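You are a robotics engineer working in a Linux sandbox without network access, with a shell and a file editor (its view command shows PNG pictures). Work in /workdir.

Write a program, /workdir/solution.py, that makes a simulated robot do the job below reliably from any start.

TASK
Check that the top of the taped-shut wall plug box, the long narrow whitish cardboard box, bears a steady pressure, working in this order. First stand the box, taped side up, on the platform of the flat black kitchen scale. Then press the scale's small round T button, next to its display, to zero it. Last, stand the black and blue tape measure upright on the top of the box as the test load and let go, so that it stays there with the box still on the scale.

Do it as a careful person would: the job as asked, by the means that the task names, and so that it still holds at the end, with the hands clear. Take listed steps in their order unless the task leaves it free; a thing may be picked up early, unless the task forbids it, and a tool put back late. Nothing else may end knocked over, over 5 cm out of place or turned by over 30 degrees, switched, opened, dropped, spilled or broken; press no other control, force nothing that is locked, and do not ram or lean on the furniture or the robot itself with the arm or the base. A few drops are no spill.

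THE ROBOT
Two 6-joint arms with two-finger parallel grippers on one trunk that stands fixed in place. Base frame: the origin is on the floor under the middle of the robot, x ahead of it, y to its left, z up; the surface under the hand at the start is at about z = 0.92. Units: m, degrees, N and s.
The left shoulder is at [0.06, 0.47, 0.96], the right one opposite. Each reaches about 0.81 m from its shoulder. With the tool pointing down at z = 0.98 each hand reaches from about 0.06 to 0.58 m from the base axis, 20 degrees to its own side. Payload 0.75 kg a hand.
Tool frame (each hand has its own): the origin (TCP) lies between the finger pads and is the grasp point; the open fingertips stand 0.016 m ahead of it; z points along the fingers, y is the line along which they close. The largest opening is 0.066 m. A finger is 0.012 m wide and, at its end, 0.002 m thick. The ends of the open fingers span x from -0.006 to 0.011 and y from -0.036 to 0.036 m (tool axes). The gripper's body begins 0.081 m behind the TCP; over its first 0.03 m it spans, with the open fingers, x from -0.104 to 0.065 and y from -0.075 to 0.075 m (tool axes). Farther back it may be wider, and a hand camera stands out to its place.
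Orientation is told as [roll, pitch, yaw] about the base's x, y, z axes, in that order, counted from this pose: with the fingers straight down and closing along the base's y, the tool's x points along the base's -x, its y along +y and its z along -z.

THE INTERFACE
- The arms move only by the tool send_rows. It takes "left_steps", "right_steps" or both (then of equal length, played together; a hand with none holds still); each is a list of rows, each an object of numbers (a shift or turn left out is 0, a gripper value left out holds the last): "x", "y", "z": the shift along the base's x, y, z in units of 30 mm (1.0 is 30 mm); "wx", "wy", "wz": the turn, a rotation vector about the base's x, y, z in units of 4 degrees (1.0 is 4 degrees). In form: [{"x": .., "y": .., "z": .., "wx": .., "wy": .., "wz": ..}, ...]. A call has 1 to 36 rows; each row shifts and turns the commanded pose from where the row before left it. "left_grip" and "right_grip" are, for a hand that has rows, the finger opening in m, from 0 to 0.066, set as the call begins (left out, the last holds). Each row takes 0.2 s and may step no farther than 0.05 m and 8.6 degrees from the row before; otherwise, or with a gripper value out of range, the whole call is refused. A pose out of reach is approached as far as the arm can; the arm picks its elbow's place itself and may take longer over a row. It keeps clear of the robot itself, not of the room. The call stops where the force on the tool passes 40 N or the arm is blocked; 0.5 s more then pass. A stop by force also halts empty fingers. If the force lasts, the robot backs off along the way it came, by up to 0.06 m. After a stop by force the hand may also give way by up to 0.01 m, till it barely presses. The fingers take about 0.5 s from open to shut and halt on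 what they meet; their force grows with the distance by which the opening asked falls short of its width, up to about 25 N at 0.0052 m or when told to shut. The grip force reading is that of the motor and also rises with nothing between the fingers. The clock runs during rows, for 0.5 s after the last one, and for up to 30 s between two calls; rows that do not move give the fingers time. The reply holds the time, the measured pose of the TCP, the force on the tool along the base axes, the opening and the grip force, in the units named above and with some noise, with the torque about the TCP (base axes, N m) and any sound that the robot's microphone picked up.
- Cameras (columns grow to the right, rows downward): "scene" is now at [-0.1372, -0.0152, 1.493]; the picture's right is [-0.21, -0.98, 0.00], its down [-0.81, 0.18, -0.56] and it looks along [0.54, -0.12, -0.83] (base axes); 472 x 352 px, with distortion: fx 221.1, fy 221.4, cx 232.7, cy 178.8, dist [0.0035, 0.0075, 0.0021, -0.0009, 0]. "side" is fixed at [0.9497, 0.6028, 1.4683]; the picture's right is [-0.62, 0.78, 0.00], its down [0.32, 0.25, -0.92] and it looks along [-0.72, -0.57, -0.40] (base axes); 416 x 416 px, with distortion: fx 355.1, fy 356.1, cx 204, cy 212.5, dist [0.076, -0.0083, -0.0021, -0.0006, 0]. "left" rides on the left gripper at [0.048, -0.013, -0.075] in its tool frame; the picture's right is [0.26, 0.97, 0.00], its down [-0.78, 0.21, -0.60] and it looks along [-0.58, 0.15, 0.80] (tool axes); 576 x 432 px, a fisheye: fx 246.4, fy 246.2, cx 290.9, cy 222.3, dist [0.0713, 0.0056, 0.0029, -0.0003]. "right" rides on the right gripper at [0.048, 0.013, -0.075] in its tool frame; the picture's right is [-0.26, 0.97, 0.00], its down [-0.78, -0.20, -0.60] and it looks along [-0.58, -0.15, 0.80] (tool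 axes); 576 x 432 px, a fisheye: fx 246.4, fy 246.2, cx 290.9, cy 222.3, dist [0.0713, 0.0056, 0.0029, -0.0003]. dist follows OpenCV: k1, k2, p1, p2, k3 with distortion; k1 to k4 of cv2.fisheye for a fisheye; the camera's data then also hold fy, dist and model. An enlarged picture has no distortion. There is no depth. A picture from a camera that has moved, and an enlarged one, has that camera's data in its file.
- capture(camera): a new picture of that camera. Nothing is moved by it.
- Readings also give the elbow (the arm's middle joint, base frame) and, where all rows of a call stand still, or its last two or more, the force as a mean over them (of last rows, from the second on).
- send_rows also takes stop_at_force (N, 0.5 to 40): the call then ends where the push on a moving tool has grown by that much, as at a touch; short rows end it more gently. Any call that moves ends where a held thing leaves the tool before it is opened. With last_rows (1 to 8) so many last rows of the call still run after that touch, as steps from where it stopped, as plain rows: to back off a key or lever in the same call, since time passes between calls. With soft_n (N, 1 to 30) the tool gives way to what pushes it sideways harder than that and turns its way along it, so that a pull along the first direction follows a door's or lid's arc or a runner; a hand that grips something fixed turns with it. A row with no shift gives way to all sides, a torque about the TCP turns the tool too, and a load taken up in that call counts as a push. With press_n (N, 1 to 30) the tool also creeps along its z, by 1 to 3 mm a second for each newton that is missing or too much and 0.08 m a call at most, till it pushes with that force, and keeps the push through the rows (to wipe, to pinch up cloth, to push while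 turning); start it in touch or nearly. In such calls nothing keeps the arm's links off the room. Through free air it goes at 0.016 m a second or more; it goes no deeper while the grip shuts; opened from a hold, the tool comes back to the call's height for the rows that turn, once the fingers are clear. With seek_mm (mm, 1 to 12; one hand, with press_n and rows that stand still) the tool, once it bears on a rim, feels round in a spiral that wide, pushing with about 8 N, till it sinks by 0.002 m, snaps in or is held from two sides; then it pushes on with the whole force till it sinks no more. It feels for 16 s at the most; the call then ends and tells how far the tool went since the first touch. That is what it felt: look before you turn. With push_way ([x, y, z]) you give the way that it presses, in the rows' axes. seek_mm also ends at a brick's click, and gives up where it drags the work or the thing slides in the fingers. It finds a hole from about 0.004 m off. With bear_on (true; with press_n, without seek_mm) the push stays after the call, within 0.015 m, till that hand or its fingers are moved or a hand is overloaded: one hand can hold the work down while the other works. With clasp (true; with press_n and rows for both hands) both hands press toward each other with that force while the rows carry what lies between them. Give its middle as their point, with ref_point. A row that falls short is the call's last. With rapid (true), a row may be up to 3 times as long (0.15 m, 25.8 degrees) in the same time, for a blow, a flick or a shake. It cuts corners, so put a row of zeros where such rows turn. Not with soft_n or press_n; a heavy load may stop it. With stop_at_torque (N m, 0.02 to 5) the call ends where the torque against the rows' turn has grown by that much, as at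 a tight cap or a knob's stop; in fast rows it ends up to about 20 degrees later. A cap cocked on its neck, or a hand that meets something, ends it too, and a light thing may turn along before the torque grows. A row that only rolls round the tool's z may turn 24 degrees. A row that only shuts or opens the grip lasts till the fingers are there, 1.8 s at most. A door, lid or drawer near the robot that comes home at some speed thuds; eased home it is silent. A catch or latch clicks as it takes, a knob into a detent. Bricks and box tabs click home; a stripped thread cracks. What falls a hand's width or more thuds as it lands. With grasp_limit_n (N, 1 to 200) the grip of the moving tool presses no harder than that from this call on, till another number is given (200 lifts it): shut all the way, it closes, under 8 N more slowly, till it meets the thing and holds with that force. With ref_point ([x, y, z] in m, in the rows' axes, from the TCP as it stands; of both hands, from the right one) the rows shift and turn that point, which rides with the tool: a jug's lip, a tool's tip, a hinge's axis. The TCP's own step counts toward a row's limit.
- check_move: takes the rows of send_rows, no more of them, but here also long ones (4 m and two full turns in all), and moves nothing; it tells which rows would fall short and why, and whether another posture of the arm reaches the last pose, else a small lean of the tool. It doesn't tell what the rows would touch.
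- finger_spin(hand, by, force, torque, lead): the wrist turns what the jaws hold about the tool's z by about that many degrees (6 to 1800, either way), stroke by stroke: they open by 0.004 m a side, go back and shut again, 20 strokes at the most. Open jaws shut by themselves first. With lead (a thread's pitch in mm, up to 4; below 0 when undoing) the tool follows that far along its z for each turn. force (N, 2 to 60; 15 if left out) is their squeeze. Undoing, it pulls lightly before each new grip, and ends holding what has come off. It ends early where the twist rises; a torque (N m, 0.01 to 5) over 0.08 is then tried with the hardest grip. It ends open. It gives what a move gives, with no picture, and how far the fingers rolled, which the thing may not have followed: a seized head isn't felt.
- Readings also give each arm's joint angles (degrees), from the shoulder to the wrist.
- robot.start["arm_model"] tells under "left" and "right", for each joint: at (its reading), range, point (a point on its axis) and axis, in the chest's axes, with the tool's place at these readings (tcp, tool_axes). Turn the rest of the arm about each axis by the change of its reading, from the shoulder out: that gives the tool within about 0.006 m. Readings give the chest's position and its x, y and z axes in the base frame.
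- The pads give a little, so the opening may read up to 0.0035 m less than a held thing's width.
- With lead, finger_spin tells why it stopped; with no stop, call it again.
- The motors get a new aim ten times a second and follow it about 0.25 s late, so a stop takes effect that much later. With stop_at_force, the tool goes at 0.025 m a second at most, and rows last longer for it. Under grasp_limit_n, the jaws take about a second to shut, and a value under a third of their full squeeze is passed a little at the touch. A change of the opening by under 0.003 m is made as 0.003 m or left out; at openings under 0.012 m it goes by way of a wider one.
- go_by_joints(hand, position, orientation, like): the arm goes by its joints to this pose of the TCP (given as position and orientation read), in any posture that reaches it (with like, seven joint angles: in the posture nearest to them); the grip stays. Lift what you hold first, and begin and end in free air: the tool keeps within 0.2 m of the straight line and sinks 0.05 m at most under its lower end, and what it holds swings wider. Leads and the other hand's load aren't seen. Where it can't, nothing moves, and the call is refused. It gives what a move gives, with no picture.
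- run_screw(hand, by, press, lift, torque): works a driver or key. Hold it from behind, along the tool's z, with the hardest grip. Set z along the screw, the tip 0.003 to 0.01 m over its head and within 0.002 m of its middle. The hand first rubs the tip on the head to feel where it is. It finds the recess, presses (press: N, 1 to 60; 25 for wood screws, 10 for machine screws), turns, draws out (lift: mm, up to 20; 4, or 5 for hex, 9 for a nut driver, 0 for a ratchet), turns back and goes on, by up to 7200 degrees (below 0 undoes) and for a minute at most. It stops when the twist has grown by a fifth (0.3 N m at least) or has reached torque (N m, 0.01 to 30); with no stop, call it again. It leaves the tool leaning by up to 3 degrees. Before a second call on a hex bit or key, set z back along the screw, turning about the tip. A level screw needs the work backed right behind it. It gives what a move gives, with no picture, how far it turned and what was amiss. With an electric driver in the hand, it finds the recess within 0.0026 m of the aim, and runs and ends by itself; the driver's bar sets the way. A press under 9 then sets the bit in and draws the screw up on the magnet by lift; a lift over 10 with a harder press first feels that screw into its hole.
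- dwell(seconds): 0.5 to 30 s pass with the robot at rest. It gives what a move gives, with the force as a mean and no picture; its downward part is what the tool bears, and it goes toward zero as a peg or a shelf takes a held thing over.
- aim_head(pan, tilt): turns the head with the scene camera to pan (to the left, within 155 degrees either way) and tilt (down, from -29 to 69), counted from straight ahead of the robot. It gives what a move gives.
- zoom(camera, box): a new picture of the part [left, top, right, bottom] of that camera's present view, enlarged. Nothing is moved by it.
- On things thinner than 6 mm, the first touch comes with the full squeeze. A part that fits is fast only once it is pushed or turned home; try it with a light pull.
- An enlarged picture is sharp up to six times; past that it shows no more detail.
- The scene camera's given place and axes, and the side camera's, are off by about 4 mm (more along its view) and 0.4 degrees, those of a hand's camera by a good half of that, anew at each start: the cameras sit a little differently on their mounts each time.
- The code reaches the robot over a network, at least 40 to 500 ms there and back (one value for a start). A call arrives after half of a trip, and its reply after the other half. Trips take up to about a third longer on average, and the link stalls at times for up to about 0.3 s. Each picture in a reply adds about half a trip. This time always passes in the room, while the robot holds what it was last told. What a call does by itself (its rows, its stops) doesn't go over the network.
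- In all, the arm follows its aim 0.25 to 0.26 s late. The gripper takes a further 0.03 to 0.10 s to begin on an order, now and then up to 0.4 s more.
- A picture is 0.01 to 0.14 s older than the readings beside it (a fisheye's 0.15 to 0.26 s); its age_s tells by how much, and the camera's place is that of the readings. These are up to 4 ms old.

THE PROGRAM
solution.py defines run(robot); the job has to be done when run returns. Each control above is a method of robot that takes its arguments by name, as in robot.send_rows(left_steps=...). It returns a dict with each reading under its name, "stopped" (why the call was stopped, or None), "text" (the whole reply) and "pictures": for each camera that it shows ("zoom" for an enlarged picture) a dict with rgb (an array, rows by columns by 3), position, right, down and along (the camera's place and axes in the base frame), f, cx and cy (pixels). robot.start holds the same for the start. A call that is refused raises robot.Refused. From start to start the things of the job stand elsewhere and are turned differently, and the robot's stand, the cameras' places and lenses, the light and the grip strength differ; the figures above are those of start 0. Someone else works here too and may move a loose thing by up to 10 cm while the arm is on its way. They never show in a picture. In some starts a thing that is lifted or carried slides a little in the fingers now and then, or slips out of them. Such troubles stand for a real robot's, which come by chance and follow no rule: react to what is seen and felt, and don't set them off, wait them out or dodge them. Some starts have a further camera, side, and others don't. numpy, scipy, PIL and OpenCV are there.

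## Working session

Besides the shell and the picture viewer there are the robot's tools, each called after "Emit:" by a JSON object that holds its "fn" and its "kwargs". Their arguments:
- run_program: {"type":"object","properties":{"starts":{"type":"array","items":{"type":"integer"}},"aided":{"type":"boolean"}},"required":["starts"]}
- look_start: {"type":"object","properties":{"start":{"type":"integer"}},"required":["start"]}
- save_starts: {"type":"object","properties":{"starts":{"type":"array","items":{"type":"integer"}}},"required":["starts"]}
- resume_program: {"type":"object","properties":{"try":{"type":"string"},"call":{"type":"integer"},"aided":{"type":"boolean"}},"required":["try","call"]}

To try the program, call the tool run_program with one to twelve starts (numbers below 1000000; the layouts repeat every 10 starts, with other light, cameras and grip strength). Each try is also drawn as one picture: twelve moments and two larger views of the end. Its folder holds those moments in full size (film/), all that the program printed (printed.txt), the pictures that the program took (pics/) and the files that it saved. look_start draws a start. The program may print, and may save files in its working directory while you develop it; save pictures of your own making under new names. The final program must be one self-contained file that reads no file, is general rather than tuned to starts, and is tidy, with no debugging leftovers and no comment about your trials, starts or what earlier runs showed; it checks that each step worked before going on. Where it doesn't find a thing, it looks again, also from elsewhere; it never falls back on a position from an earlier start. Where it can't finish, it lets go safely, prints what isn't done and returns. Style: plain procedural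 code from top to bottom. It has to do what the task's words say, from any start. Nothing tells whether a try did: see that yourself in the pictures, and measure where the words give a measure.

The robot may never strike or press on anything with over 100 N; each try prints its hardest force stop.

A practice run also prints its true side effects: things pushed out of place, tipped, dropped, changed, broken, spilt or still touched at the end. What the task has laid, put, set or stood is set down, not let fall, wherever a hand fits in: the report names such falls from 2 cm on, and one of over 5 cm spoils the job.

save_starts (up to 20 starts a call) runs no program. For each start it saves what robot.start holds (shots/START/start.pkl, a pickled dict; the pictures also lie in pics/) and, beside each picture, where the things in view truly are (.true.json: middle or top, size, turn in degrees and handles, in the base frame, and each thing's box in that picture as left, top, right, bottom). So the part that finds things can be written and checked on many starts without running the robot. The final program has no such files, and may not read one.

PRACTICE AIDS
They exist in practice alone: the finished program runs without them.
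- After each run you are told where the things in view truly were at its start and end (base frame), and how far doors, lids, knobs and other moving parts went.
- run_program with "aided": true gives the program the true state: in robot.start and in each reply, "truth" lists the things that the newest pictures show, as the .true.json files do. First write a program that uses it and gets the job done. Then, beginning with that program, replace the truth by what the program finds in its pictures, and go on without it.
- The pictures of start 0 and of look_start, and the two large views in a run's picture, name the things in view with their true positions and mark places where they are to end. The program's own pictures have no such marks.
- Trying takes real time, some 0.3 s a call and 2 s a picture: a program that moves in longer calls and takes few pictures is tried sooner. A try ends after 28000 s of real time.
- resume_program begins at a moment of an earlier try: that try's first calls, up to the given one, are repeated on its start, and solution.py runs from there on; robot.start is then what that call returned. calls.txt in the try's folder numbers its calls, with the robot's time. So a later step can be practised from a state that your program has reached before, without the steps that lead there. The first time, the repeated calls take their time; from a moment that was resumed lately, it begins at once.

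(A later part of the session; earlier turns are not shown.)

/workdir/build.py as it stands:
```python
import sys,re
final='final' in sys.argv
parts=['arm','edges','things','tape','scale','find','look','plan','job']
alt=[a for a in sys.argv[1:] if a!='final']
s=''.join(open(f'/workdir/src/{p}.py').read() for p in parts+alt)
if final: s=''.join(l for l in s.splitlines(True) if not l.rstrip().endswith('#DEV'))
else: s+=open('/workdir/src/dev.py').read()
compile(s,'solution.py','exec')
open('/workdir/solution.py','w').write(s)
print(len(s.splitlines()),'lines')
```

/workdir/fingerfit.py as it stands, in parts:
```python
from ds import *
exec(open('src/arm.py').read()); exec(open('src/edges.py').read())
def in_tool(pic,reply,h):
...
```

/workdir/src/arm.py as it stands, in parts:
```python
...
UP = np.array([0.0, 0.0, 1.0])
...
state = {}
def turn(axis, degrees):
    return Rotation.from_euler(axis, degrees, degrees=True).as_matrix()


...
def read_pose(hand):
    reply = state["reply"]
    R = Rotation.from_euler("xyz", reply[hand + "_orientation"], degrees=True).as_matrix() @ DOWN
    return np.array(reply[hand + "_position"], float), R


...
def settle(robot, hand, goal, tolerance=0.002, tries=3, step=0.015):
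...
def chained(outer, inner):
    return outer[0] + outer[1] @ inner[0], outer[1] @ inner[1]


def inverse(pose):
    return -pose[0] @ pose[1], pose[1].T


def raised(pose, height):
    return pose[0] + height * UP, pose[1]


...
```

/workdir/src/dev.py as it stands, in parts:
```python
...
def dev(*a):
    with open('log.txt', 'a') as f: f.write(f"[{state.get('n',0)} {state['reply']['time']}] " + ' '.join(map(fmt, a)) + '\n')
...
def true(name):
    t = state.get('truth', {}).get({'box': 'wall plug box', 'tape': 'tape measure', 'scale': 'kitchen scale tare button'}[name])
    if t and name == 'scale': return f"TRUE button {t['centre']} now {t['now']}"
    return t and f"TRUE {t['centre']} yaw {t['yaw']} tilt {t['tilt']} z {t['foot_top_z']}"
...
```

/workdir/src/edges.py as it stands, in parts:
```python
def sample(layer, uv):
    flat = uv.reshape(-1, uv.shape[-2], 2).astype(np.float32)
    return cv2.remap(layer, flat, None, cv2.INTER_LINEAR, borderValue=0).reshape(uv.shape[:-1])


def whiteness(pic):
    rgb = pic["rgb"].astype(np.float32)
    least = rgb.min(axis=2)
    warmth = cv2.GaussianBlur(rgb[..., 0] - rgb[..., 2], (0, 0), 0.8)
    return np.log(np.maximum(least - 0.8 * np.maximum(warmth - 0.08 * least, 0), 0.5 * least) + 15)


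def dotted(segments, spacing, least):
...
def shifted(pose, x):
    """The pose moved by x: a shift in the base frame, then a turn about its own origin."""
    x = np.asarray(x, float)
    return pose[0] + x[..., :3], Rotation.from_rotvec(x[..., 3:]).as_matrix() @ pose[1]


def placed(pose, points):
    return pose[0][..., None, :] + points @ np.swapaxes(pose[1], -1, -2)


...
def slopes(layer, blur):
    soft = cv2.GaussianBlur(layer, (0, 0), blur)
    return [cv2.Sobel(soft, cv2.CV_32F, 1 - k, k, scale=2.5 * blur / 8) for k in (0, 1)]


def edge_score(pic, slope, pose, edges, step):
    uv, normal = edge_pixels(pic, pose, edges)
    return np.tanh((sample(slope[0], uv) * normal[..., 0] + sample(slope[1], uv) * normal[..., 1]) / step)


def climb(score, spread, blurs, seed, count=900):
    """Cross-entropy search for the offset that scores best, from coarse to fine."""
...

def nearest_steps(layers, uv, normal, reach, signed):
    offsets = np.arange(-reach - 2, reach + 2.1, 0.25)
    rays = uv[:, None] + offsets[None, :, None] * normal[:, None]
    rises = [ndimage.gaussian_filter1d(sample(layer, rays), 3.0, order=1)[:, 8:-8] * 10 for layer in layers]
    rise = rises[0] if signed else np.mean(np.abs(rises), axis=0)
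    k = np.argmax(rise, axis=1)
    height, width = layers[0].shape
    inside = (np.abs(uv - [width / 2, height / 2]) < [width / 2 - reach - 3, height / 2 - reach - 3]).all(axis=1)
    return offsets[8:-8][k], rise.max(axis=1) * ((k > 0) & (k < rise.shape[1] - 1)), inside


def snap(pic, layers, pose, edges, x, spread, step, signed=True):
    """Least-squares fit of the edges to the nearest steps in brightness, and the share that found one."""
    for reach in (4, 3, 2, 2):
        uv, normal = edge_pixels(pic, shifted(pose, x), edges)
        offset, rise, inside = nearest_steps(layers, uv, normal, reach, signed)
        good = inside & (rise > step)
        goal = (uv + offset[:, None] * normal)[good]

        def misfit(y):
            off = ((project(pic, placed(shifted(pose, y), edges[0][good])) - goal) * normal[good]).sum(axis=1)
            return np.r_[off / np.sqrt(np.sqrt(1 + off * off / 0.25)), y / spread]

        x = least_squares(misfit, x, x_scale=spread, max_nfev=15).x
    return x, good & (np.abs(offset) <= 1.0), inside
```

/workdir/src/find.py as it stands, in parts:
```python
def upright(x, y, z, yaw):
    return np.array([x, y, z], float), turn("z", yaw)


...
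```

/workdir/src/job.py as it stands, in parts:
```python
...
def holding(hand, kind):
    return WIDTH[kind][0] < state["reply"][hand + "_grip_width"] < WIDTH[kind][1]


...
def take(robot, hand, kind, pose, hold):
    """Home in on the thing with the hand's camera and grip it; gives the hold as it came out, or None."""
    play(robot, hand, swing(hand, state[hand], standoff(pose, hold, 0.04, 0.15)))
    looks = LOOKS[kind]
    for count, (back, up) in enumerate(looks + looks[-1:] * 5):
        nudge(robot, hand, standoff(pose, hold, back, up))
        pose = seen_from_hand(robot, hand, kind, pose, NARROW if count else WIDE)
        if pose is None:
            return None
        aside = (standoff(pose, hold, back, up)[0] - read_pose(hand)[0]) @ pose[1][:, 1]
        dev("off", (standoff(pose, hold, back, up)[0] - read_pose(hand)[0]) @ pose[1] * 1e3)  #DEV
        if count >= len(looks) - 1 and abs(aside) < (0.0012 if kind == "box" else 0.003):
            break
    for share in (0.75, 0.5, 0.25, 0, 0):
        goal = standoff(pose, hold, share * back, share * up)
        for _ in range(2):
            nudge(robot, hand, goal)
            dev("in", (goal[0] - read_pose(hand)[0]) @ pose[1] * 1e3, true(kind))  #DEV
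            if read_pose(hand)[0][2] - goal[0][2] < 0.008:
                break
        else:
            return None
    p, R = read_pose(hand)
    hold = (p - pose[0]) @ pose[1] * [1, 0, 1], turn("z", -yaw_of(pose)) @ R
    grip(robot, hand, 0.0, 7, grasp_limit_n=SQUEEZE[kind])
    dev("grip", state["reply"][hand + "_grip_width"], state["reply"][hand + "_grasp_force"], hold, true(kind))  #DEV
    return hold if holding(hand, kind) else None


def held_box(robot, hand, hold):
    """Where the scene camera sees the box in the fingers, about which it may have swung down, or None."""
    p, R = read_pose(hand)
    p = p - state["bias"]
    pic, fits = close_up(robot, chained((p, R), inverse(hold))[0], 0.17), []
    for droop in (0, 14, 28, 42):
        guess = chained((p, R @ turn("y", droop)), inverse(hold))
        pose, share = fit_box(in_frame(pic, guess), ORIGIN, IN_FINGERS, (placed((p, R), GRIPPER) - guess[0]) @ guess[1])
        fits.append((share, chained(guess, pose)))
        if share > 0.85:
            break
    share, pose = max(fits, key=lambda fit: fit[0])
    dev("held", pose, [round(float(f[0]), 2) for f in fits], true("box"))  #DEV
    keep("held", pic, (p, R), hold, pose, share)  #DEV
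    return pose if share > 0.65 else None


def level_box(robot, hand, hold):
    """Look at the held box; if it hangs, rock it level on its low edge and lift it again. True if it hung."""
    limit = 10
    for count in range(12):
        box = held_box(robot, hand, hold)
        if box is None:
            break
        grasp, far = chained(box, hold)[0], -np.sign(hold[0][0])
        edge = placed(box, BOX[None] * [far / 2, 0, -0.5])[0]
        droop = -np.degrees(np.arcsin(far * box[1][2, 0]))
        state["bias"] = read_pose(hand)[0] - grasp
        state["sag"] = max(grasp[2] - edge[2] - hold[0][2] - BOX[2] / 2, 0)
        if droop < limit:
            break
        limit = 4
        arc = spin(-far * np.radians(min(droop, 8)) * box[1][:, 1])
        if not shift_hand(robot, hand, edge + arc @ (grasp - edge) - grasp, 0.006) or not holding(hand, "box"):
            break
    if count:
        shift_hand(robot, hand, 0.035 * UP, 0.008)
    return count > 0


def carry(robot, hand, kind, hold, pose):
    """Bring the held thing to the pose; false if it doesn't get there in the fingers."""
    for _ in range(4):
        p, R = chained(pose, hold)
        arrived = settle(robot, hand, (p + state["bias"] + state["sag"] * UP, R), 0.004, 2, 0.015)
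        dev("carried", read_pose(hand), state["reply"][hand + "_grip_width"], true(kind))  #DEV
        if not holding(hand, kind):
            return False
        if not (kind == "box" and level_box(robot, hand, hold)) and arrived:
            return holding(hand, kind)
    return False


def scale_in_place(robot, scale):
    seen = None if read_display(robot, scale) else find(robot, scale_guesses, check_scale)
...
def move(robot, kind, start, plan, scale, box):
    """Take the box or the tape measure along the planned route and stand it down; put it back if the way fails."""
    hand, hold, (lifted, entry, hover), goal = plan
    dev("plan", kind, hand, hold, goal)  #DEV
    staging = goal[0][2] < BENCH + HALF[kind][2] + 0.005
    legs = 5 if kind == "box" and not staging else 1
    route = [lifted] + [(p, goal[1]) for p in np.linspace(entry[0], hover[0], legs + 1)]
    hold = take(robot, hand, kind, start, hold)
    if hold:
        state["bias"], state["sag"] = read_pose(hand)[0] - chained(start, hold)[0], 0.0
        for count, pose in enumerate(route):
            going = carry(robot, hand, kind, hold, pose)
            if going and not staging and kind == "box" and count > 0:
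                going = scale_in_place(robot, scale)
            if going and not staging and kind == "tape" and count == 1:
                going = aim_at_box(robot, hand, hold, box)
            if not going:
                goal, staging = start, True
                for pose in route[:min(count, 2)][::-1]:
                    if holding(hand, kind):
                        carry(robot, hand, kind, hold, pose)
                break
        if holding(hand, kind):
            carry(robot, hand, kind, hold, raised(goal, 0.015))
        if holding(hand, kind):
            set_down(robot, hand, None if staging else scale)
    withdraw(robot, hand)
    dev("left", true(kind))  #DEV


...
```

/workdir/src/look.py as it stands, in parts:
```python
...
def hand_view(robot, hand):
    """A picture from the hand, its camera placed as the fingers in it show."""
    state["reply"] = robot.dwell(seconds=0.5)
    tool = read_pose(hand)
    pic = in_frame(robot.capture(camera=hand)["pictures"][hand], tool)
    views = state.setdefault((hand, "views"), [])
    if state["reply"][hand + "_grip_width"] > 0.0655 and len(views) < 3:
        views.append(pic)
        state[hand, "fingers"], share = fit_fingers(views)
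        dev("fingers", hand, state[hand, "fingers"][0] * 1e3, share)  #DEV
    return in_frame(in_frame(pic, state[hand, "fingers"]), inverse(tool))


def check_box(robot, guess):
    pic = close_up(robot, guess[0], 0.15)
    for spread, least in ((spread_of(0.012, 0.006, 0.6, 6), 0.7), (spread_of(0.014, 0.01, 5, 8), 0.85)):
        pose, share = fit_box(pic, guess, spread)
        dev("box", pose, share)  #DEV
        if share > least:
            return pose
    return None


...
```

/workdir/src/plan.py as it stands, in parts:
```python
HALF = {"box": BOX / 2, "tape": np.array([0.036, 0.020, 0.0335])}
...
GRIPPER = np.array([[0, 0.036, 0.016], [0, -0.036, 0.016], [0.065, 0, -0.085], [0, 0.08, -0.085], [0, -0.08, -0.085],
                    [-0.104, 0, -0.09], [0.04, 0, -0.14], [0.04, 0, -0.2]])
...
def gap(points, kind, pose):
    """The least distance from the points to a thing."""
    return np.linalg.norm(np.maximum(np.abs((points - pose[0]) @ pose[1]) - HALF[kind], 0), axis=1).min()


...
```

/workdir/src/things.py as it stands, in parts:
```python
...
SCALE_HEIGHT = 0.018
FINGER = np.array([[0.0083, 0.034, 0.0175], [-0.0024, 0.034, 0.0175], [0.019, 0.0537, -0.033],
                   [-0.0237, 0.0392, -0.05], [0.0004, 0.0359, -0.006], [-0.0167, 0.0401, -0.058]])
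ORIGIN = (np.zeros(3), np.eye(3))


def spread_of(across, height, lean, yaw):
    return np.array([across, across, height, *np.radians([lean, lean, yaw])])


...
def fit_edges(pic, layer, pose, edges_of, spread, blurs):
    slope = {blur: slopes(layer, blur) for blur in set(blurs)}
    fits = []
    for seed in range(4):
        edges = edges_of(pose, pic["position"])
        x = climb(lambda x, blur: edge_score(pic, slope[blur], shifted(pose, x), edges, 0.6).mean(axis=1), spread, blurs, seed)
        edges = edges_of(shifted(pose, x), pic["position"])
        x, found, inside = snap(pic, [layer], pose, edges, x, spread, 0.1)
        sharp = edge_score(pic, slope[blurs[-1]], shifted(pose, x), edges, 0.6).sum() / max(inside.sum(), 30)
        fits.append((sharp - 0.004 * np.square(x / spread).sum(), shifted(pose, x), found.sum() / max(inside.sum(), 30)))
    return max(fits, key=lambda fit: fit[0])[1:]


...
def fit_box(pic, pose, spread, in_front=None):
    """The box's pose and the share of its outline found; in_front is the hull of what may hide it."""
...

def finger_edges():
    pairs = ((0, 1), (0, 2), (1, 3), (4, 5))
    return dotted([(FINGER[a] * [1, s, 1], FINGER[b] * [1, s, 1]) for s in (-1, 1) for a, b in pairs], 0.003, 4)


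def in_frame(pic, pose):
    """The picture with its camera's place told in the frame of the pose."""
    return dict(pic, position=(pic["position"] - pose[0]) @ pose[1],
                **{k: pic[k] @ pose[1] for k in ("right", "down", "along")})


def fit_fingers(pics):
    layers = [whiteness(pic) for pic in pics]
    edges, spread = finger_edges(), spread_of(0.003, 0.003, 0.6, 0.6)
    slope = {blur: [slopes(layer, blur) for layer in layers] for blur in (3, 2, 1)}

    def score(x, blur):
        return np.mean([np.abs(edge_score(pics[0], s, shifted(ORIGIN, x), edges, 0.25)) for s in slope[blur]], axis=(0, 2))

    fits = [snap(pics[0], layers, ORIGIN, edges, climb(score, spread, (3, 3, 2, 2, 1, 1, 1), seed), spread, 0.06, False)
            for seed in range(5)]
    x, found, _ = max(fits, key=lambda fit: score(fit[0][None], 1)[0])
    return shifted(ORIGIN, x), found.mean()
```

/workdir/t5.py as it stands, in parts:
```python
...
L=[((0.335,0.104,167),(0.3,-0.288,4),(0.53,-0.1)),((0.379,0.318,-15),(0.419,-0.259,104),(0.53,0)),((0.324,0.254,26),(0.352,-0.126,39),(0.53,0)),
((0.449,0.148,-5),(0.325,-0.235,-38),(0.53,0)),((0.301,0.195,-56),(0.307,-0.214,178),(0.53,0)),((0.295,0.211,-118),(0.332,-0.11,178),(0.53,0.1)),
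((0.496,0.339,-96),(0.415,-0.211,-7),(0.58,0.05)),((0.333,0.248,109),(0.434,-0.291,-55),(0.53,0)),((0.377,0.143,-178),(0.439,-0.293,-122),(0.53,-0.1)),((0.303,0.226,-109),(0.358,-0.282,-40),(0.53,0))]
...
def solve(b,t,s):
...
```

```bash
cd /workdir && python3 - <<'EOF'
p='src/things.py'; s=open(p).read()
s=s.replace('''FINGER = np.array([[0.0083, 0.034, 0.0175], [-0.0024, 0.034, 0.0175], [0.019, 0.0537, -0.033],
                   [-0.0237, 0.0392, -0.05], [0.0004, 0.0359, -0.006], [-0.0167, 0.0401, -0.058]])
''','''FINGER = np.array([[0.0083, 0.034, 0.0175], [-0.0024, 0.034, 0.0175], [0.019, 0.0537, -0.033],
                   [-0.0237, 0.0392, -0.05], [0.0004, 0.0359, -0.006], [-0.0167, 0.0401, -0.058],
                   [0.0014, 0.0356, -0.002], [0.0111, 0.0383, -0.045], [-0.0154, 0.0394, -0.0575],
                   [0.0174, 0.0396, -0.0579]])
FINGER_HOLES = np.array([[0.012, 0.041, -0.0634], [0.0003, 0.0408, -0.0634], [-0.0111, 0.0404, -0.0635]])
''')
a=s.index('def finger_edges'); b=s.index('def in_frame')
s=s[:a]+'''def finger_edges():
    """The edges and screw holes of both open fingers, in the tool's frame."""
    pairs = ((0, 1), (0, 2), (1, 3), (4, 5), (6, 7), (8, 9))
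    points, ways = dotted([(FINGER[a], FINGER[b]) for a, b in pairs], 0.003, 4)
    ring = np.array([turn("y", degrees)[:, 0] for degrees in range(0, 360, 45)])
    points = np.concatenate([points] + [hole + 0.0013 * ring for hole in FINGER_HOLES])
    ways = np.concatenate([ways] + [np.roll(ring, 2, axis=0)] * len(FINGER_HOLES))
    return np.r_[points, points * [1, -1, 1]], np.r_[ways, ways * [1, -1, 1]]


'''+s[b:]
a=s.index('def fit_fingers')
s=s[:a]+'''def fit_fingers(pic):
    """Where the open fingers show in a picture told in the tool's frame, and the share of their edges found."""
    layer, edges, spread = whiteness(pic), finger_edges(), spread_of(0.004, 0.006, 0.5, 0.5)
    slope = {blur: slopes(layer, blur) for blur in (3, 2, 1)}

    def score(x, blur):
        return np.abs(edge_score(pic, slope[blur], shifted(ORIGIN, x), edges, 0.25)).mean(axis=1)

    fits = [snap(pic, layer, ORIGIN, edges, climb(score, spread, (3, 3, 2, 2, 1, 1, 1), seed), spread, 0.06, False)
            for seed in range(5)]
    x, found, _ = max(fits, key=lambda fit: score(fit[0][None], 1)[0])
    return shifted(ORIGIN, x), found.mean()
'''
s=s.replace('snap(pic, [layer], pose','snap(pic, layer, pose')
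open(p,'w').write(s)
p='src/edges.py'; s=open(p).read()
s=s.replace('def nearest_steps(layers,','def nearest_steps(layer,').replace('''    rises = [ndimage.gaussian_filter1d(sample(layer, rays), 3.0, order=1)[:, 8:-8] * 10 for layer in layers]
    rise = rises[0] if signed else np.mean(np.abs(rises), axis=0)
''','''    rise = ndimage.gaussian_filter1d(sample(layer, rays), 3.0, order=1)[:, 8:-8] * 10
    rise = rise if signed else np.abs(rise)
''').replace('layers[0].shape','layer.shape').replace('def snap(pic, layers,','def snap(pic, layer,').replace('nearest_steps(layers,','nearest_steps(layer,')
open(p,'w').write(s)
p='src/look.py'; s=open(p).read()
a=s.index('    views = state.setdefault'); b=s.index('def check_box')
s=s[:a]+'''    fingers = state.get((hand, "fingers"), (ORIGIN, 0))
    if fingers[1] < 0.8 and state["reply"][hand + "_grip_width"] > 0.0655:
        fingers = state[hand, "fingers"] = max(fingers, fit_fingers(pic), key=lambda fit: fit[1])
        dev("fingers", hand, fingers[0][0] * 1e3, fingers[1])  #DEV
    return in_frame(in_frame(pic, fingers[0]), inverse(tool))


'''+s[b:]
open(p,'w').write(s)
EOF
grep -n layers src/*.py; cat > t14.py <<'EOF'
import pickle,glob
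from multiprocessing import Pool
for f in ('arm','edges','things','tape','scale','find','look','plan'): exec(open(f'/workdir/src/{f}.py').read())
cv2.setNumThreads(1)
IN_FINGERS = np.r_[0.012, 0.012, 0.012, np.radians([2, 6, 3])]
def job(k):
    (p,R),hold,pic=k['guess'],k['spread'],k['pic']; t=k['truth']['wall plug box']; out=[]
    for droop in (0, 14, 28, 42):
        guess = chained((p, R @ turn("y", droop)), inverse(hold))
        pose, share = fit_box(in_frame(pic, guess), ORIGIN, IN_FINGERS, (placed((p, R), GRIPPER) - guess[0]) @ guess[1])
        b=chained(guess,pose); d=-np.degrees(np.arcsin(-np.sign(hold[0][0])*b[1][2,0]))
        out.append((share,d,np.linalg.norm(chained(b,hold)[0]-p)))
    return k['run'],k['n'],t['tilt'],out
if __name__=='__main__':
    K=[]
    for d in sorted(glob.glob('runs/01[1-9]_*')):
        H=[dict(k,run=d[5:]) for k in pickle.load(open(d+'/kept.pkl','rb')) if k['kind']=='held']
        K+=[k for i,k in enumerate(H) if i in (0,1) or k['truth']['wall plug box']['tilt']>4]
    with Pool(2) as P: R=P.map(job,K)
    pickle.dump(R,open('held.pkl','wb'))
    print(len(R))
    for run,n,t,out in R:
        bad=[o for o in out if abs(o[1]-t)>5 and o[0]>0.65]
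        if bad or (t>4 and abs(out[0][1]-t)>4): print(run,n,t,' '.join(f'{s:.2f}/{d:.0f}/{e*1e3:.0f}' for s,d,e in out))
EOF
OMP_NUM_THREADS=1 OPENBLAS_NUM_THREADS=1 timeout 570 python3 t14.py; python3 - <<'EOF'
import pickle
for f in ('arm','edges','things'): exec(open(f'/workdir/src/{f}.py').read())
D=pickle.load(open('/workdir/fing.pkl','rb')); F=pickle.load(open('/workdir/fingfit.pkl','rb'))
print(max(np.abs(fit_fingers(D[k][0])[0][0]-F[k][:3]).max() for k in list(D)[::3]))
EOF
```

```text
64
011_start1 35 3 0.95/-3/7 0.96/-3/8 0.96/-3/8 0.96/-3/9
011_start2 29 0 1.00/-1/2 0.88/11/6 0.88/25/9 0.87/37/14
012_start2 29 0 1.00/-1/3 0.91/9/6 0.82/25/11 0.86/37/17
012_start3 32 0 0.88/-1/11 0.88/-0/10 0.66/17/9 0.71/16/9
012_start3 35 4 0.97/-2/11 0.98/-2/11 0.97/-2/11 0.96/-2/11
013_start23 35 4 0.98/-4/13 0.97/-4/13 0.95/-3/13 0.95/-3/13
013_start23 39 5 1.00/-4/1 1.00/-4/1 1.00/-4/1 0.98/-4/1
013_start23 42 5 0.98/-5/0 0.98/-4/0 0.95/-4/1 0.94/-4/1
013_start28 35 6 1.00/1/1 1.00/1/1 1.00/2/1 1.00/2/1
013_start28 39 6 1.00/1/1 1.00/2/1 1.00/2/1 1.00/2/1
013_start28 45 6 1.00/2/2 1.00/2/2 1.00/2/1 1.00/2/1
013_start28 48 6 0.98/2/1 0.98/2/1 0.98/2/1 0.98/2/2
013_start32 29 0 0.85/-0/3 0.78/9/3 0.87/25/12 0.38/38/15
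013_start32 31 1 0.90/1/16 0.90/2/18 0.88/26/4 0.89/39/10
013_start43 38 4 0.97/-3/12 0.96/-3/12 0.96/-3/12 0.96/-3/12
013_start43 42 5 0.97/-4/2 0.99/-4/1 0.99/-4/1 0.97/-3/1
0.0001385073833598486
```

```bash
cd /workdir && python3 - <<'EOF'
p='src/job.py'; s=open(p).read()
s=s.replace('''        fits.append((share, chained(guess, pose)))
        if share > 0.85:
            break
    share, pose = max(fits, key=lambda fit: fit[0])
    dev("held", pose, [round(float(f[0]), 2) for f in fits], true("box"))  #DEV''','''        fits.append((share - 0.004 * droop, share, chained(guess, pose)))
        if share > 0.8:
            break
    _, share, pose = max(fits, key=lambda fit: fit[0])
    dev("held", pose, [round(float(f[1]), 2) for f in fits], true("box"))  #DEV''')
s=s.replace('''    limit = 10
    for count in range(12):''','''    limit, lag = 10, read_pose(hand)[0][2] - state[hand][0][2]
    for count in range(12):''')
s=s.replace('''        if droop < limit:
            break''','''        if droop < limit or read_pose(hand)[0][2] - state[hand][0][2] > lag + 0.025:
            break''')
s=s.replace('''    for _ in range(4):
        p, R = chained(pose, hold)
        arrived = settle(robot, hand, (p + state["bias"] + state["sag"] * UP, R), 0.004, 2, 0.015)
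        dev("carried", read_pose(hand), state["reply"][hand + "_grip_width"], true(kind))  #DEV
        if not holding(hand, kind):
            return False
        if not (kind == "box" and level_box(robot, hand, hold)) and arrived:
            return holding(hand, kind)
    return False
''','''    p, R = chained(pose, hold)
    for _ in range(4):
        if not holding(hand, kind):
            break
        arrived = settle(robot, hand, (p + state["bias"] + state["sag"] * UP, R), 0.004, 2, 0.015)
        dev("carried", read_pose(hand), state["reply"][hand + "_grip_width"], true(kind))  #DEV
        hung = kind == "box" and holding(hand, kind) and level_box(robot, hand, hold)
        if arrived and not hung:
            return holding(hand, kind)
    return False
''')
s=s.replace('''                for pose in route[:min(count, 2)][::-1]:
                    if holding(hand, kind):
                        carry(robot, hand, kind, hold, pose)
                break
        if holding(hand, kind):
            carry(robot, hand, kind, hold, raised(goal, 0.015))
''','''                for pose in route[:min(count, 2)][::-1]:
                    carry(robot, hand, kind, hold, pose)
                break
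        carry(robot, hand, kind, hold, raised(goal, 0.015))
''')
s=s.replace('for share in (0.75, 0.5, 0.25, 0, 0):','for share in (0.8, 0.62, 0.42, 0.2, 0, 0):')
open(p,'w').write(s)
EOF
python3 build.py; cat > t15.py <<'EOF'
from t5 import *
from multiprocessing import Pool
import collections,sys
def free(b,t,s):
    box=upright(*b[:2],0.965,b[2]); tape=upright(*t[:2],0.9535,t[2])
    g=np.mgrid[-1:1.01:0.2,-1:1.01:0.5,0:1].reshape(3,-1).T
    pb,pt=placed(box,g*HALF['box']),placed(tape,g*HALF['tape'])
    for p in (pb,pt):
        if ((abs(p[:,0]-s[0])<0.115)&(abs(p[:,1]-s[1])<0.09)).any() or p[:,0].min()<0.2: return False
        if ((p[:,0]>s[2])&(p[:,1]>s[3]+0.21)&(p[:,1]<s[3]+0.55)).any() or ((p[:,0]>s[2]-0.03)&(p[:,1]<s[3]-0.1)).any(): return False
    return gap(pt,'box',box)>0.01
def job(seed):
    r=np.random.default_rng(seed); i=seed%10; w=(seed//10)%3
    for _ in range(200):
        l=[list(x) for x in L[i]]; l[2]+=l[2]; a=r.uniform(0,6.283); d=r.uniform(0.05,0.1)
        l[w][0]+=d*np.cos(a); l[w][1]+=d*np.sin(a)
        if w<2: l[w][2]+=r.uniform(-25,25)
        if free(*l): break
    else: return None
    return w,i,np.round(l[w][:3],2).tolist(),solve(l[0],l[1],l[2][:2])
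if __name__=='__main__':
    with Pool(2) as P: R=[r for r in P.map(job,range(600)) if r]
    for w in range(3):
        rr=[r for r in R if r[0]==w]; bad=[r for r in rr if 'NONE' in r[3][-1] or 'to [0.3' in r[3][-1]]
        print('btS'[w],len(rr),'bad',len(bad),collections.Counter(len(r[3]) for r in rr))
        for r in bad[:9]: print('   ',r[1],r[2],' | '.join(x[:22] for x in r[3]))
EOF
OMP_NUM_THREADS=1 OPENBLAS_NUM_THREADS=1 timeout 570 python3 t15.py
```

```text
1007 lines
b 200 bad 1 Counter({2: 160, 3: 39, 1: 1})
    6 [0.52, 0.29, -105.82] B NONE
t 200 bad 0 Counter({2: 157, 3: 43})
S 200 bad 26 Counter({2: 116, 3: 80, 1: 4})
    1 [0.59, -0.02, 0.53] B l tilt 50 az -15->-5 | T NONE
    3 [0.62, 0.01, 0.53] B l tilt 50 az -5->-50 | T NONE
    2 [0.62, -0.0, 0.53] B l tilt 55 az 26->-50 | T NONE
    9 [0.61, -0.02, 0.53] B l tilt 55 az -109->- | T NONE
    6 [0.6, -0.02, 0.58] B l tilt 55 az -96->-5 | T NONE
    7 [0.62, -0.01, 0.53] B l tilt 55 az -71->-5 | T NONE
    8 [0.48, -0.16, 0.53] B l tilt 25 az 2->0 li | B r tilt 50 az 0->75 l | T NONE
    4 [0.61, -0.04, 0.53] B NONE
    6 [0.63, 0.02, 0.58] B l tilt 55 az -96->-5 | T NONE
```

```bash
cd /workdir && ls && wc -l src/*.py solution.py && cat build.py
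```

```text
build.py
ds.py
dump.py
exp1.py
fing.pkl
fingerfit.py
fingerfit2.py
fingfit.pkl
held.pkl
kf.py
kin.py
kv.py
lg.sh
mkfing.py
mont.py
odd.py
pics
runs
shots
solution.py
solution_012.txt
src
start0
t1.py
t10.py
t11.py
t12.py
t13.py
t14.py
t15.py
t2.py
t3.py
t4.py
t5.py
t6.py
t7.py
t8.py
t9.py
tr.py
v
  164 src/arm.py
   33 src/dev.py
   91 src/edges.py
   31 src/exp.py
   43 src/exp2.py
   61 src/find.py
  257 src/job.py
   86 src/look.py
   77 src/plan.py
   50 src/scale.py
   98 src/tape.py
   90 src/things.py
 1007 solution.py
 2088 total
import sys,re
final='final' in sys.argv
parts=['arm','edges','things','tape','scale','find','look','plan','job']
alt=[a for a in sys.argv[1:] if a!='final']
s=''.join(open(f'/workdir/src/{p}.py').read() for p in parts+alt)
if final: s=''.join(l for l in s.splitlines(True) if not l.rstrip().endswith('#DEV'))
else: s+=open('/workdir/src/dev.py').read()
compile(s,'solution.py','exec')
open('/workdir/solution.py','w').write(s)
print(len(s.splitlines()),'lines')
```

```bash
cd /workdir && cat src/arm.py src/edges.py src/things.py
```

```text
from itertools import product

import cv2
import numpy as np
from scipy import ndimage
from scipy.optimize import least_squares
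from scipy.spatial.transform import Rotation

UP = np.array([0.0, 0.0, 1.0])
DOWN = np.diag([-1.0, 1.0, -1.0])
SIDE = {"left": 1.0, "right": -1.0}
UPPER_ARM, FOREARM, HAND = 0.3059, 0.300, 0.200
state = {}


def turn(axis, degrees):
    return Rotation.from_euler(axis, degrees, degrees=True).as_matrix()


def spin(vector):
    return cv2.Rodrigues(np.asarray(vector, float))[0]


def spin_of(R):
    return Rotation.from_matrix(R).as_rotvec()


def wrap(degrees, period=360.0):
    return (degrees + period / 2) % period - period / 2


def heading(degrees):
    return np.array([np.cos(np.radians(degrees)), np.sin(np.radians(degrees)), 0.0])


def tool_axes(azimuth, tilt):
    return turn("z", azimuth) @ turn("y", -tilt) @ DOWN


def shoulder(hand):
    return np.array([0.06, 0.47 * SIDE[hand], 0.96])


FOREARM_TO_TOOL = np.array([[0.0, 0.0, 1.0], [0.0, 1.0, 0.0], [-1.0, 0.0, 0.0]])


def joints_for(hand, p, R):
    w = p - HAND * R[:, 2] - shoulder(hand)
    d = np.linalg.norm(w)
    swing, rise = np.arctan2(w[1], w[0]), np.arcsin(w[2] / d)
    a = np.arccos(np.clip((d * d + UPPER_ARM ** 2 - FOREARM ** 2) / (2 * d * UPPER_ARM), -1, 1))
    b = np.arccos(np.clip((d * d + FOREARM ** 2 - UPPER_ARM ** 2) / (2 * d * FOREARM), -1, 1))
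    M = (spin([0, 0, swing]) @ spin([0, b - rise, 0])).T @ R @ FOREARM_TO_TOOL.T
    wrist = [np.arctan2(M[1, 0], -M[2, 0]), np.arccos(np.clip(M[0, 0], -1, 1)), np.arctan2(M[0, 1], M[0, 2])]
    return np.degrees([swing, rise + a, rise - b] + wrist), d


def pose_for(hand, q):
    swing, upper, fore, roll, bend, twist = np.radians(q)
    Z = spin([0, 0, swing])
    F = Z @ spin([0, -fore, 0])
    R = F @ spin([roll, 0, 0]) @ spin([0, bend, 0]) @ spin([twist, 0, 0]) @ FOREARM_TO_TOOL
    elbow = shoulder(hand) + UPPER_ARM * Z @ [np.cos(upper), 0, np.sin(upper)]
    return elbow + FOREARM * F[:, 0] + HAND * R[:, 2], R


def read_pose(hand):
    reply = state["reply"]
    R = Rotation.from_euler("xyz", reply[hand + "_orientation"], degrees=True).as_matrix() @ DOWN
    return np.array(reply[hand + "_position"], float), R


def play(robot, hand, poses, **options):
    for first in range(0, len(poses), 36):
        rows = []
        for p, R in poses[first:first + 36]:
            p0, R0 = state[hand]
            step = np.r_[(p - p0) / 0.03, np.degrees(spin_of(R @ R0.T)) / 4]
            rows.append(dict(zip(("x", "y", "z", "wx", "wy", "wz"), step.tolist())))
            state[hand] = (p, R)
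        state["reply"] = robot.send_rows(**{hand + "_steps": rows}, **options)
        if state["reply"]["stopped"]:
            dev("STOP", state["reply"]["stopped"])  #DEV
            state[hand] = read_pose(hand)
            return False
    return True


def eased(length):
    n = int(np.ceil(1.5 * length))
    t = np.arange(1, n + 1) / max(n, 1)
    return t * t * (3 - 2 * t) if n > 2 else t if n else np.ones(1)


def line(start, end, step=0.03):
    (p0, R0), (p1, R1) = start, end
    w = spin_of(R1 @ R0.T)
    length = max(np.linalg.norm(p1 - p0) / step, np.degrees(np.linalg.norm(w)) / (200 * step))
    return [(p0 + t * (p1 - p0), spin(t * w) @ R0) for t in eased(length)]


def swing(hand, start, end):
    q0, q1 = joints_for(hand, *start)[0], joints_for(hand, *end)[0]
    fine = [pose_for(hand, q0 + t * (q1 - q0)) for t in np.linspace(0, 1, 21)]
    rate = max(max(np.linalg.norm(b[0] - a[0]) / 0.04, np.degrees(np.linalg.norm(spin_of(b[1] @ a[1].T))) / 8)
               for a, b in zip(fine, fine[1:]))
    return [pose_for(hand, q0 + t * (q1 - q0)) for t in eased(max(20 * rate, np.abs(q1 - q0).max() / 12))]


def nudge(robot, hand, goal, step=0.015, **options):
    """Shift the command by what the measured pose lacks of the goal."""
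    (p, R), (p0, R0) = read_pose(hand), state[hand]
    return play(robot, hand, line(state[hand], (p0 + goal[0] - p, goal[1] @ R.T @ R0), step), **options)


def settle(robot, hand, goal, tolerance=0.002, tries=3, step=0.015):
    for _ in range(tries):
        if not nudge(robot, hand, goal, step):
            return False
        if np.linalg.norm(goal[0] - read_pose(hand)[0]) < tolerance:
            break
    return True


def grip(robot, hand, width, rows=4, **options):
    play(robot, hand, [state[hand]] * rows, **{hand + "_grip": width}, **options)
    return state["reply"][hand + "_grip_width"]


def chained(outer, inner):
    return outer[0] + outer[1] @ inner[0], outer[1] @ inner[1]


def inverse(pose):
    return -pose[0] @ pose[1], pose[1].T


def raised(pose, height):
    return pose[0] + height * UP, pose[1]


def park(robot, hand):
    rest = np.array([0.27, 0.52 * SIDE[hand], 1.18]), tool_axes(10 * SIDE[hand], 10)
    if np.linalg.norm(state[hand][0] - rest[0]) > 0.01:
        play(robot, hand, swing(hand, state[hand], rest), **{hand + "_grip": 0.066})


def project(pic, X):
    d = np.asarray(X, float) - pic["position"]
    x, y, z = d @ pic["right"], d @ pic["down"], d @ pic["along"]
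    k = pic.get("dist")
    if pic.get("model") == "fisheye":
        r = np.hypot(x, y) + 1e-12
        t = np.arctan2(r, z)
        s = t * (1 + t * t * (k[0] + t * t * (k[1] + t * t * (k[2] + t * t * k[3])))) / r
        x, y = x * s, y * s
    else:
        z = np.maximum(z, 1e-3)
        x, y = x / z, y / z
        if k is not None:
            r = x * x + y * y
            s = 1 + r * (k[0] + r * (k[1] + r * k[4]))
            x, y = x * s + 2 * k[2] * x * y + k[3] * (r + 2 * x * x), y * s + k[2] * (r + 2 * y * y) + 2 * k[3] * x * y
    return np.stack([pic["cx"] + pic["f"] * x, pic["cy"] + pic.get("fy", pic["f"]) * y], axis=-1)


def sample(layer, uv):
    flat = uv.reshape(-1, uv.shape[-2], 2).astype(np.float32)
    return cv2.remap(layer, flat, None, cv2.INTER_LINEAR, borderValue=0).reshape(uv.shape[:-1])


def whiteness(pic):
    rgb = pic["rgb"].astype(np.float32)
    least = rgb.min(axis=2)
    warmth = cv2.GaussianBlur(rgb[..., 0] - rgb[..., 2], (0, 0), 0.8)
    return np.log(np.maximum(least - 0.8 * np.maximum(warmth - 0.08 * least, 0), 0.5 * least) + 15)


def dotted(segments, spacing, least):
    points, ways = [], []
    for a, b in segments:
        a, b = np.asarray(a, float), np.asarray(b, float)
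        length = np.linalg.norm(b - a)
        n = max(least, int(length / spacing))
        points += [a + (b - a) * (i + 1) / (n + 1) for i in range(n)]
        ways += [(b - a) / length] * n
    return np.array(points), np.array(ways)


def shifted(pose, x):
    """The pose moved by x: a shift in the base frame, then a turn about its own origin."""
    x = np.asarray(x, float)
    return pose[0] + x[..., :3], Rotation.from_rotvec(x[..., 3:]).as_matrix() @ pose[1]


def placed(pose, points):
    return pose[0][..., None, :] + points @ np.swapaxes(pose[1], -1, -2)


def edge_pixels(pic, pose, edges):
    """Where the edge points show, and the unit normals to their left."""
    uv = project(pic, placed(pose, edges[0]))
    way = project(pic, placed(pose, edges[0] + 0.001 * edges[1])) - uv
    return uv, way[..., ::-1] * [1, -1] / (np.linalg.norm(way, axis=-1, keepdims=True) + 1e-9)


def slopes(layer, blur):
    soft = cv2.GaussianBlur(layer, (0, 0), blur)
    return [cv2.Sobel(soft, cv2.CV_32F, 1 - k, k, scale=2.5 * blur / 8) for k in (0, 1)]


def edge_score(pic, slope, pose, edges, step):
    uv, normal = edge_pixels(pic, pose, edges)
    return np.tanh((sample(slope[0], uv) * normal[..., 0] + sample(slope[1], uv) * normal[..., 1]) / step)


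def climb(score, spread, blurs, seed, count=900):
    """Cross-entropy search for the offset that scores best, from coarse to fine."""
    random = np.random.default_rng(seed)
    best, cover = np.zeros(len(spread)), np.diag(np.square(spread))
    for blur in blurs:
        x = random.multivariate_normal(best, cover, count)
        x[0] = best
        value = score(x, blur) - 0.004 * np.square(x / spread).sum(axis=1)
        elite = x[np.argsort(-value)[:count // 25]]
        best = elite[:4].mean(axis=0)
        cover = 1.3 * (elite - best).T @ (elite - best) / len(elite) + np.diag(np.square(0.01 * spread))
    return best


def nearest_steps(layer, uv, normal, reach, signed):
    offsets = np.arange(-reach - 2, reach + 2.1, 0.25)
    rays = uv[:, None] + offsets[None, :, None] * normal[:, None]
    rise = ndimage.gaussian_filter1d(sample(layer, rays), 3.0, order=1)[:, 8:-8] * 10
    rise = rise if signed else np.abs(rise)
    k = np.argmax(rise, axis=1)
    height, width = layer.shape
    inside = (np.abs(uv - [width / 2, height / 2]) < [width / 2 - reach - 3, height / 2 - reach - 3]).all(axis=1)
    return offsets[8:-8][k], rise.max(axis=1) * ((k > 0) & (k < rise.shape[1] - 1)), inside


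def snap(pic, layer, pose, edges, x, spread, step, signed=True):
    """Least-squares fit of the edges to the nearest steps in brightness, and the share that found one."""
    for reach in (4, 3, 2, 2):
        uv, normal = edge_pixels(pic, shifted(pose, x), edges)
        offset, rise, inside = nearest_steps(layer, uv, normal, reach, signed)
        good = inside & (rise > step)
        goal = (uv + offset[:, None] * normal)[good]

        def misfit(y):
            off = ((project(pic, placed(shifted(pose, y), edges[0][good])) - goal) * normal[good]).sum(axis=1)
            return np.r_[off / np.sqrt(np.sqrt(1 + off * off / 0.25)), y / spread]

        x = least_squares(misfit, x, x_scale=spread, max_nfev=15).x
    return x, good & (np.abs(offset) <= 1.0), inside


BENCH = 0.92
BOX = np.array([0.200, 0.060, 0.090])
SCALE_HEIGHT = 0.018
FINGER = np.array([[0.0083, 0.034, 0.0175], [-0.0024, 0.034, 0.0175], [0.019, 0.0537, -0.033],
                   [-0.0237, 0.0392, -0.05], [0.0004, 0.0359, -0.006], [-0.0167, 0.0401, -0.058],
                   [0.0014, 0.0356, -0.002], [0.0111, 0.0383, -0.045], [-0.0154, 0.0394, -0.0575],
                   [0.0174, 0.0396, -0.0579]])
FINGER_HOLES = np.array([[0.012, 0.041, -0.0634], [0.0003, 0.0408, -0.0634], [-0.0111, 0.0404, -0.0635]])
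ORIGIN = (np.zeros(3), np.eye(3))


def spread_of(across, height, lean, yaw):
    return np.array([across, across, height, *np.radians([lean, lean, yaw])])


def box_edges(pose, eye, spacing=0.007):
    """The outline of the box and the rim of its top, each with the brighter side on its left."""
    eye = (eye - pose[0]) @ pose[1]
    sides = {}
    for k in range(3):
        for sign in (-1, 1):
            if sign * eye[k] > BOX[k] / 2 + 0.04 * np.linalg.norm(eye):
                n, u, v = sign * np.eye(3)[k], sign * np.eye(3)[(k + 1) % 3], np.eye(3)[(k + 2) % 3]
                ring = [tuple((n + a * u + b * v) * BOX / 2) for a, b in ((-1, -1), (1, -1), (1, 1), (-1, 1))]
                sides.update({(ring[i - 1], ring[i]): k for i in range(4)})
    return dotted([e for e in sides if e[::-1] not in sides], spacing, 16)


def fit_edges(pic, layer, pose, edges_of, spread, blurs):
    slope = {blur: slopes(layer, blur) for blur in set(blurs)}
    fits = []
    for seed in range(4):
        edges = edges_of(pose, pic["position"])
        x = climb(lambda x, blur: edge_score(pic, slope[blur], shifted(pose, x), edges, 0.6).mean(axis=1), spread, blurs, seed)
        edges = edges_of(shifted(pose, x), pic["position"])
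        x, found, inside = snap(pic, layer, pose, edges, x, spread, 0.1)
        sharp = edge_score(pic, slope[blurs[-1]], shifted(pose, x), edges, 0.6).sum() / max(inside.sum(), 30)
        fits.append((sharp - 0.004 * np.square(x / spread).sum(), shifted(pose, x), found.sum() / max(inside.sum(), 30)))
    return max(fits, key=lambda fit: fit[0])[1:]


def without_print(layer, size):
    return cv2.morphologyEx(layer, cv2.MORPH_CLOSE, cv2.getStructuringElement(cv2.MORPH_ELLIPSE, (size, size)))


def fit_box(pic, pose, spread, in_front=None):
    """The box's pose and the share of its outline found; in_front is the hull of what may hide it."""
    def edges_of(pose, eye):
        points, ways = box_edges(pose, eye)
        if in_front is None:
            return points, ways
        hull = cv2.convexHull(project(pic, in_front).astype(np.float32))
        depth = np.array([cv2.pointPolygonTest(hull, uv.tolist(), True) for uv in project(pic, placed(pose, points))])
        free = depth <= max(0, np.percentile(depth, 20))
        return points[free], ways[free]

    layer = without_print(whiteness(pic), 7)
    return fit_edges(pic, layer, pose, edges_of, spread, (8, 6, 5, 4, 3, 3, 2, 2, 1.5, 1.5, 1, 1))


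def finger_edges():
    """The edges and screw holes of both open fingers, in the tool's frame."""
    pairs = ((0, 1), (0, 2), (1, 3), (4, 5), (6, 7), (8, 9))
    points, ways = dotted([(FINGER[a], FINGER[b]) for a, b in pairs], 0.003, 4)
    ring = np.array([turn("y", degrees)[:, 0] for degrees in range(0, 360, 45)])
    points = np.concatenate([points] + [hole + 0.0013 * ring for hole in FINGER_HOLES])
    ways = np.concatenate([ways] + [np.roll(ring, 2, axis=0)] * len(FINGER_HOLES))
    return np.r_[points, points * [1, -1, 1]], np.r_[ways, ways * [1, -1, 1]]


def in_frame(pic, pose):
    """The picture with its camera's place told in the frame of the pose."""
    return dict(pic, position=(pic["position"] - pose[0]) @ pose[1],
                **{k: pic[k] @ pose[1] for k in ("right", "down", "along")})


def fit_fingers(pic):
    """Where the open fingers show in a picture told in the tool's frame, and the share of their edges found."""
    layer, edges, spread = whiteness(pic), finger_edges(), spread_of(0.004, 0.006, 0.5, 0.5)
    slope = {blur: slopes(layer, blur) for blur in (3, 2, 1)}

    def score(x, blur):
        return np.abs(edge_score(pic, slope[blur], shifted(ORIGIN, x), edges, 0.25)).mean(axis=1)

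    fits = [snap(pic, layer, ORIGIN, edges, climb(score, spread, (3, 3, 2, 2, 1, 1, 1), seed), spread, 0.06, False)
            for seed in range(5)]
    x, found, _ = max(fits, key=lambda fit: score(fit[0][None], 1)[0])
    return shifted(ORIGIN, x), found.mean()
```

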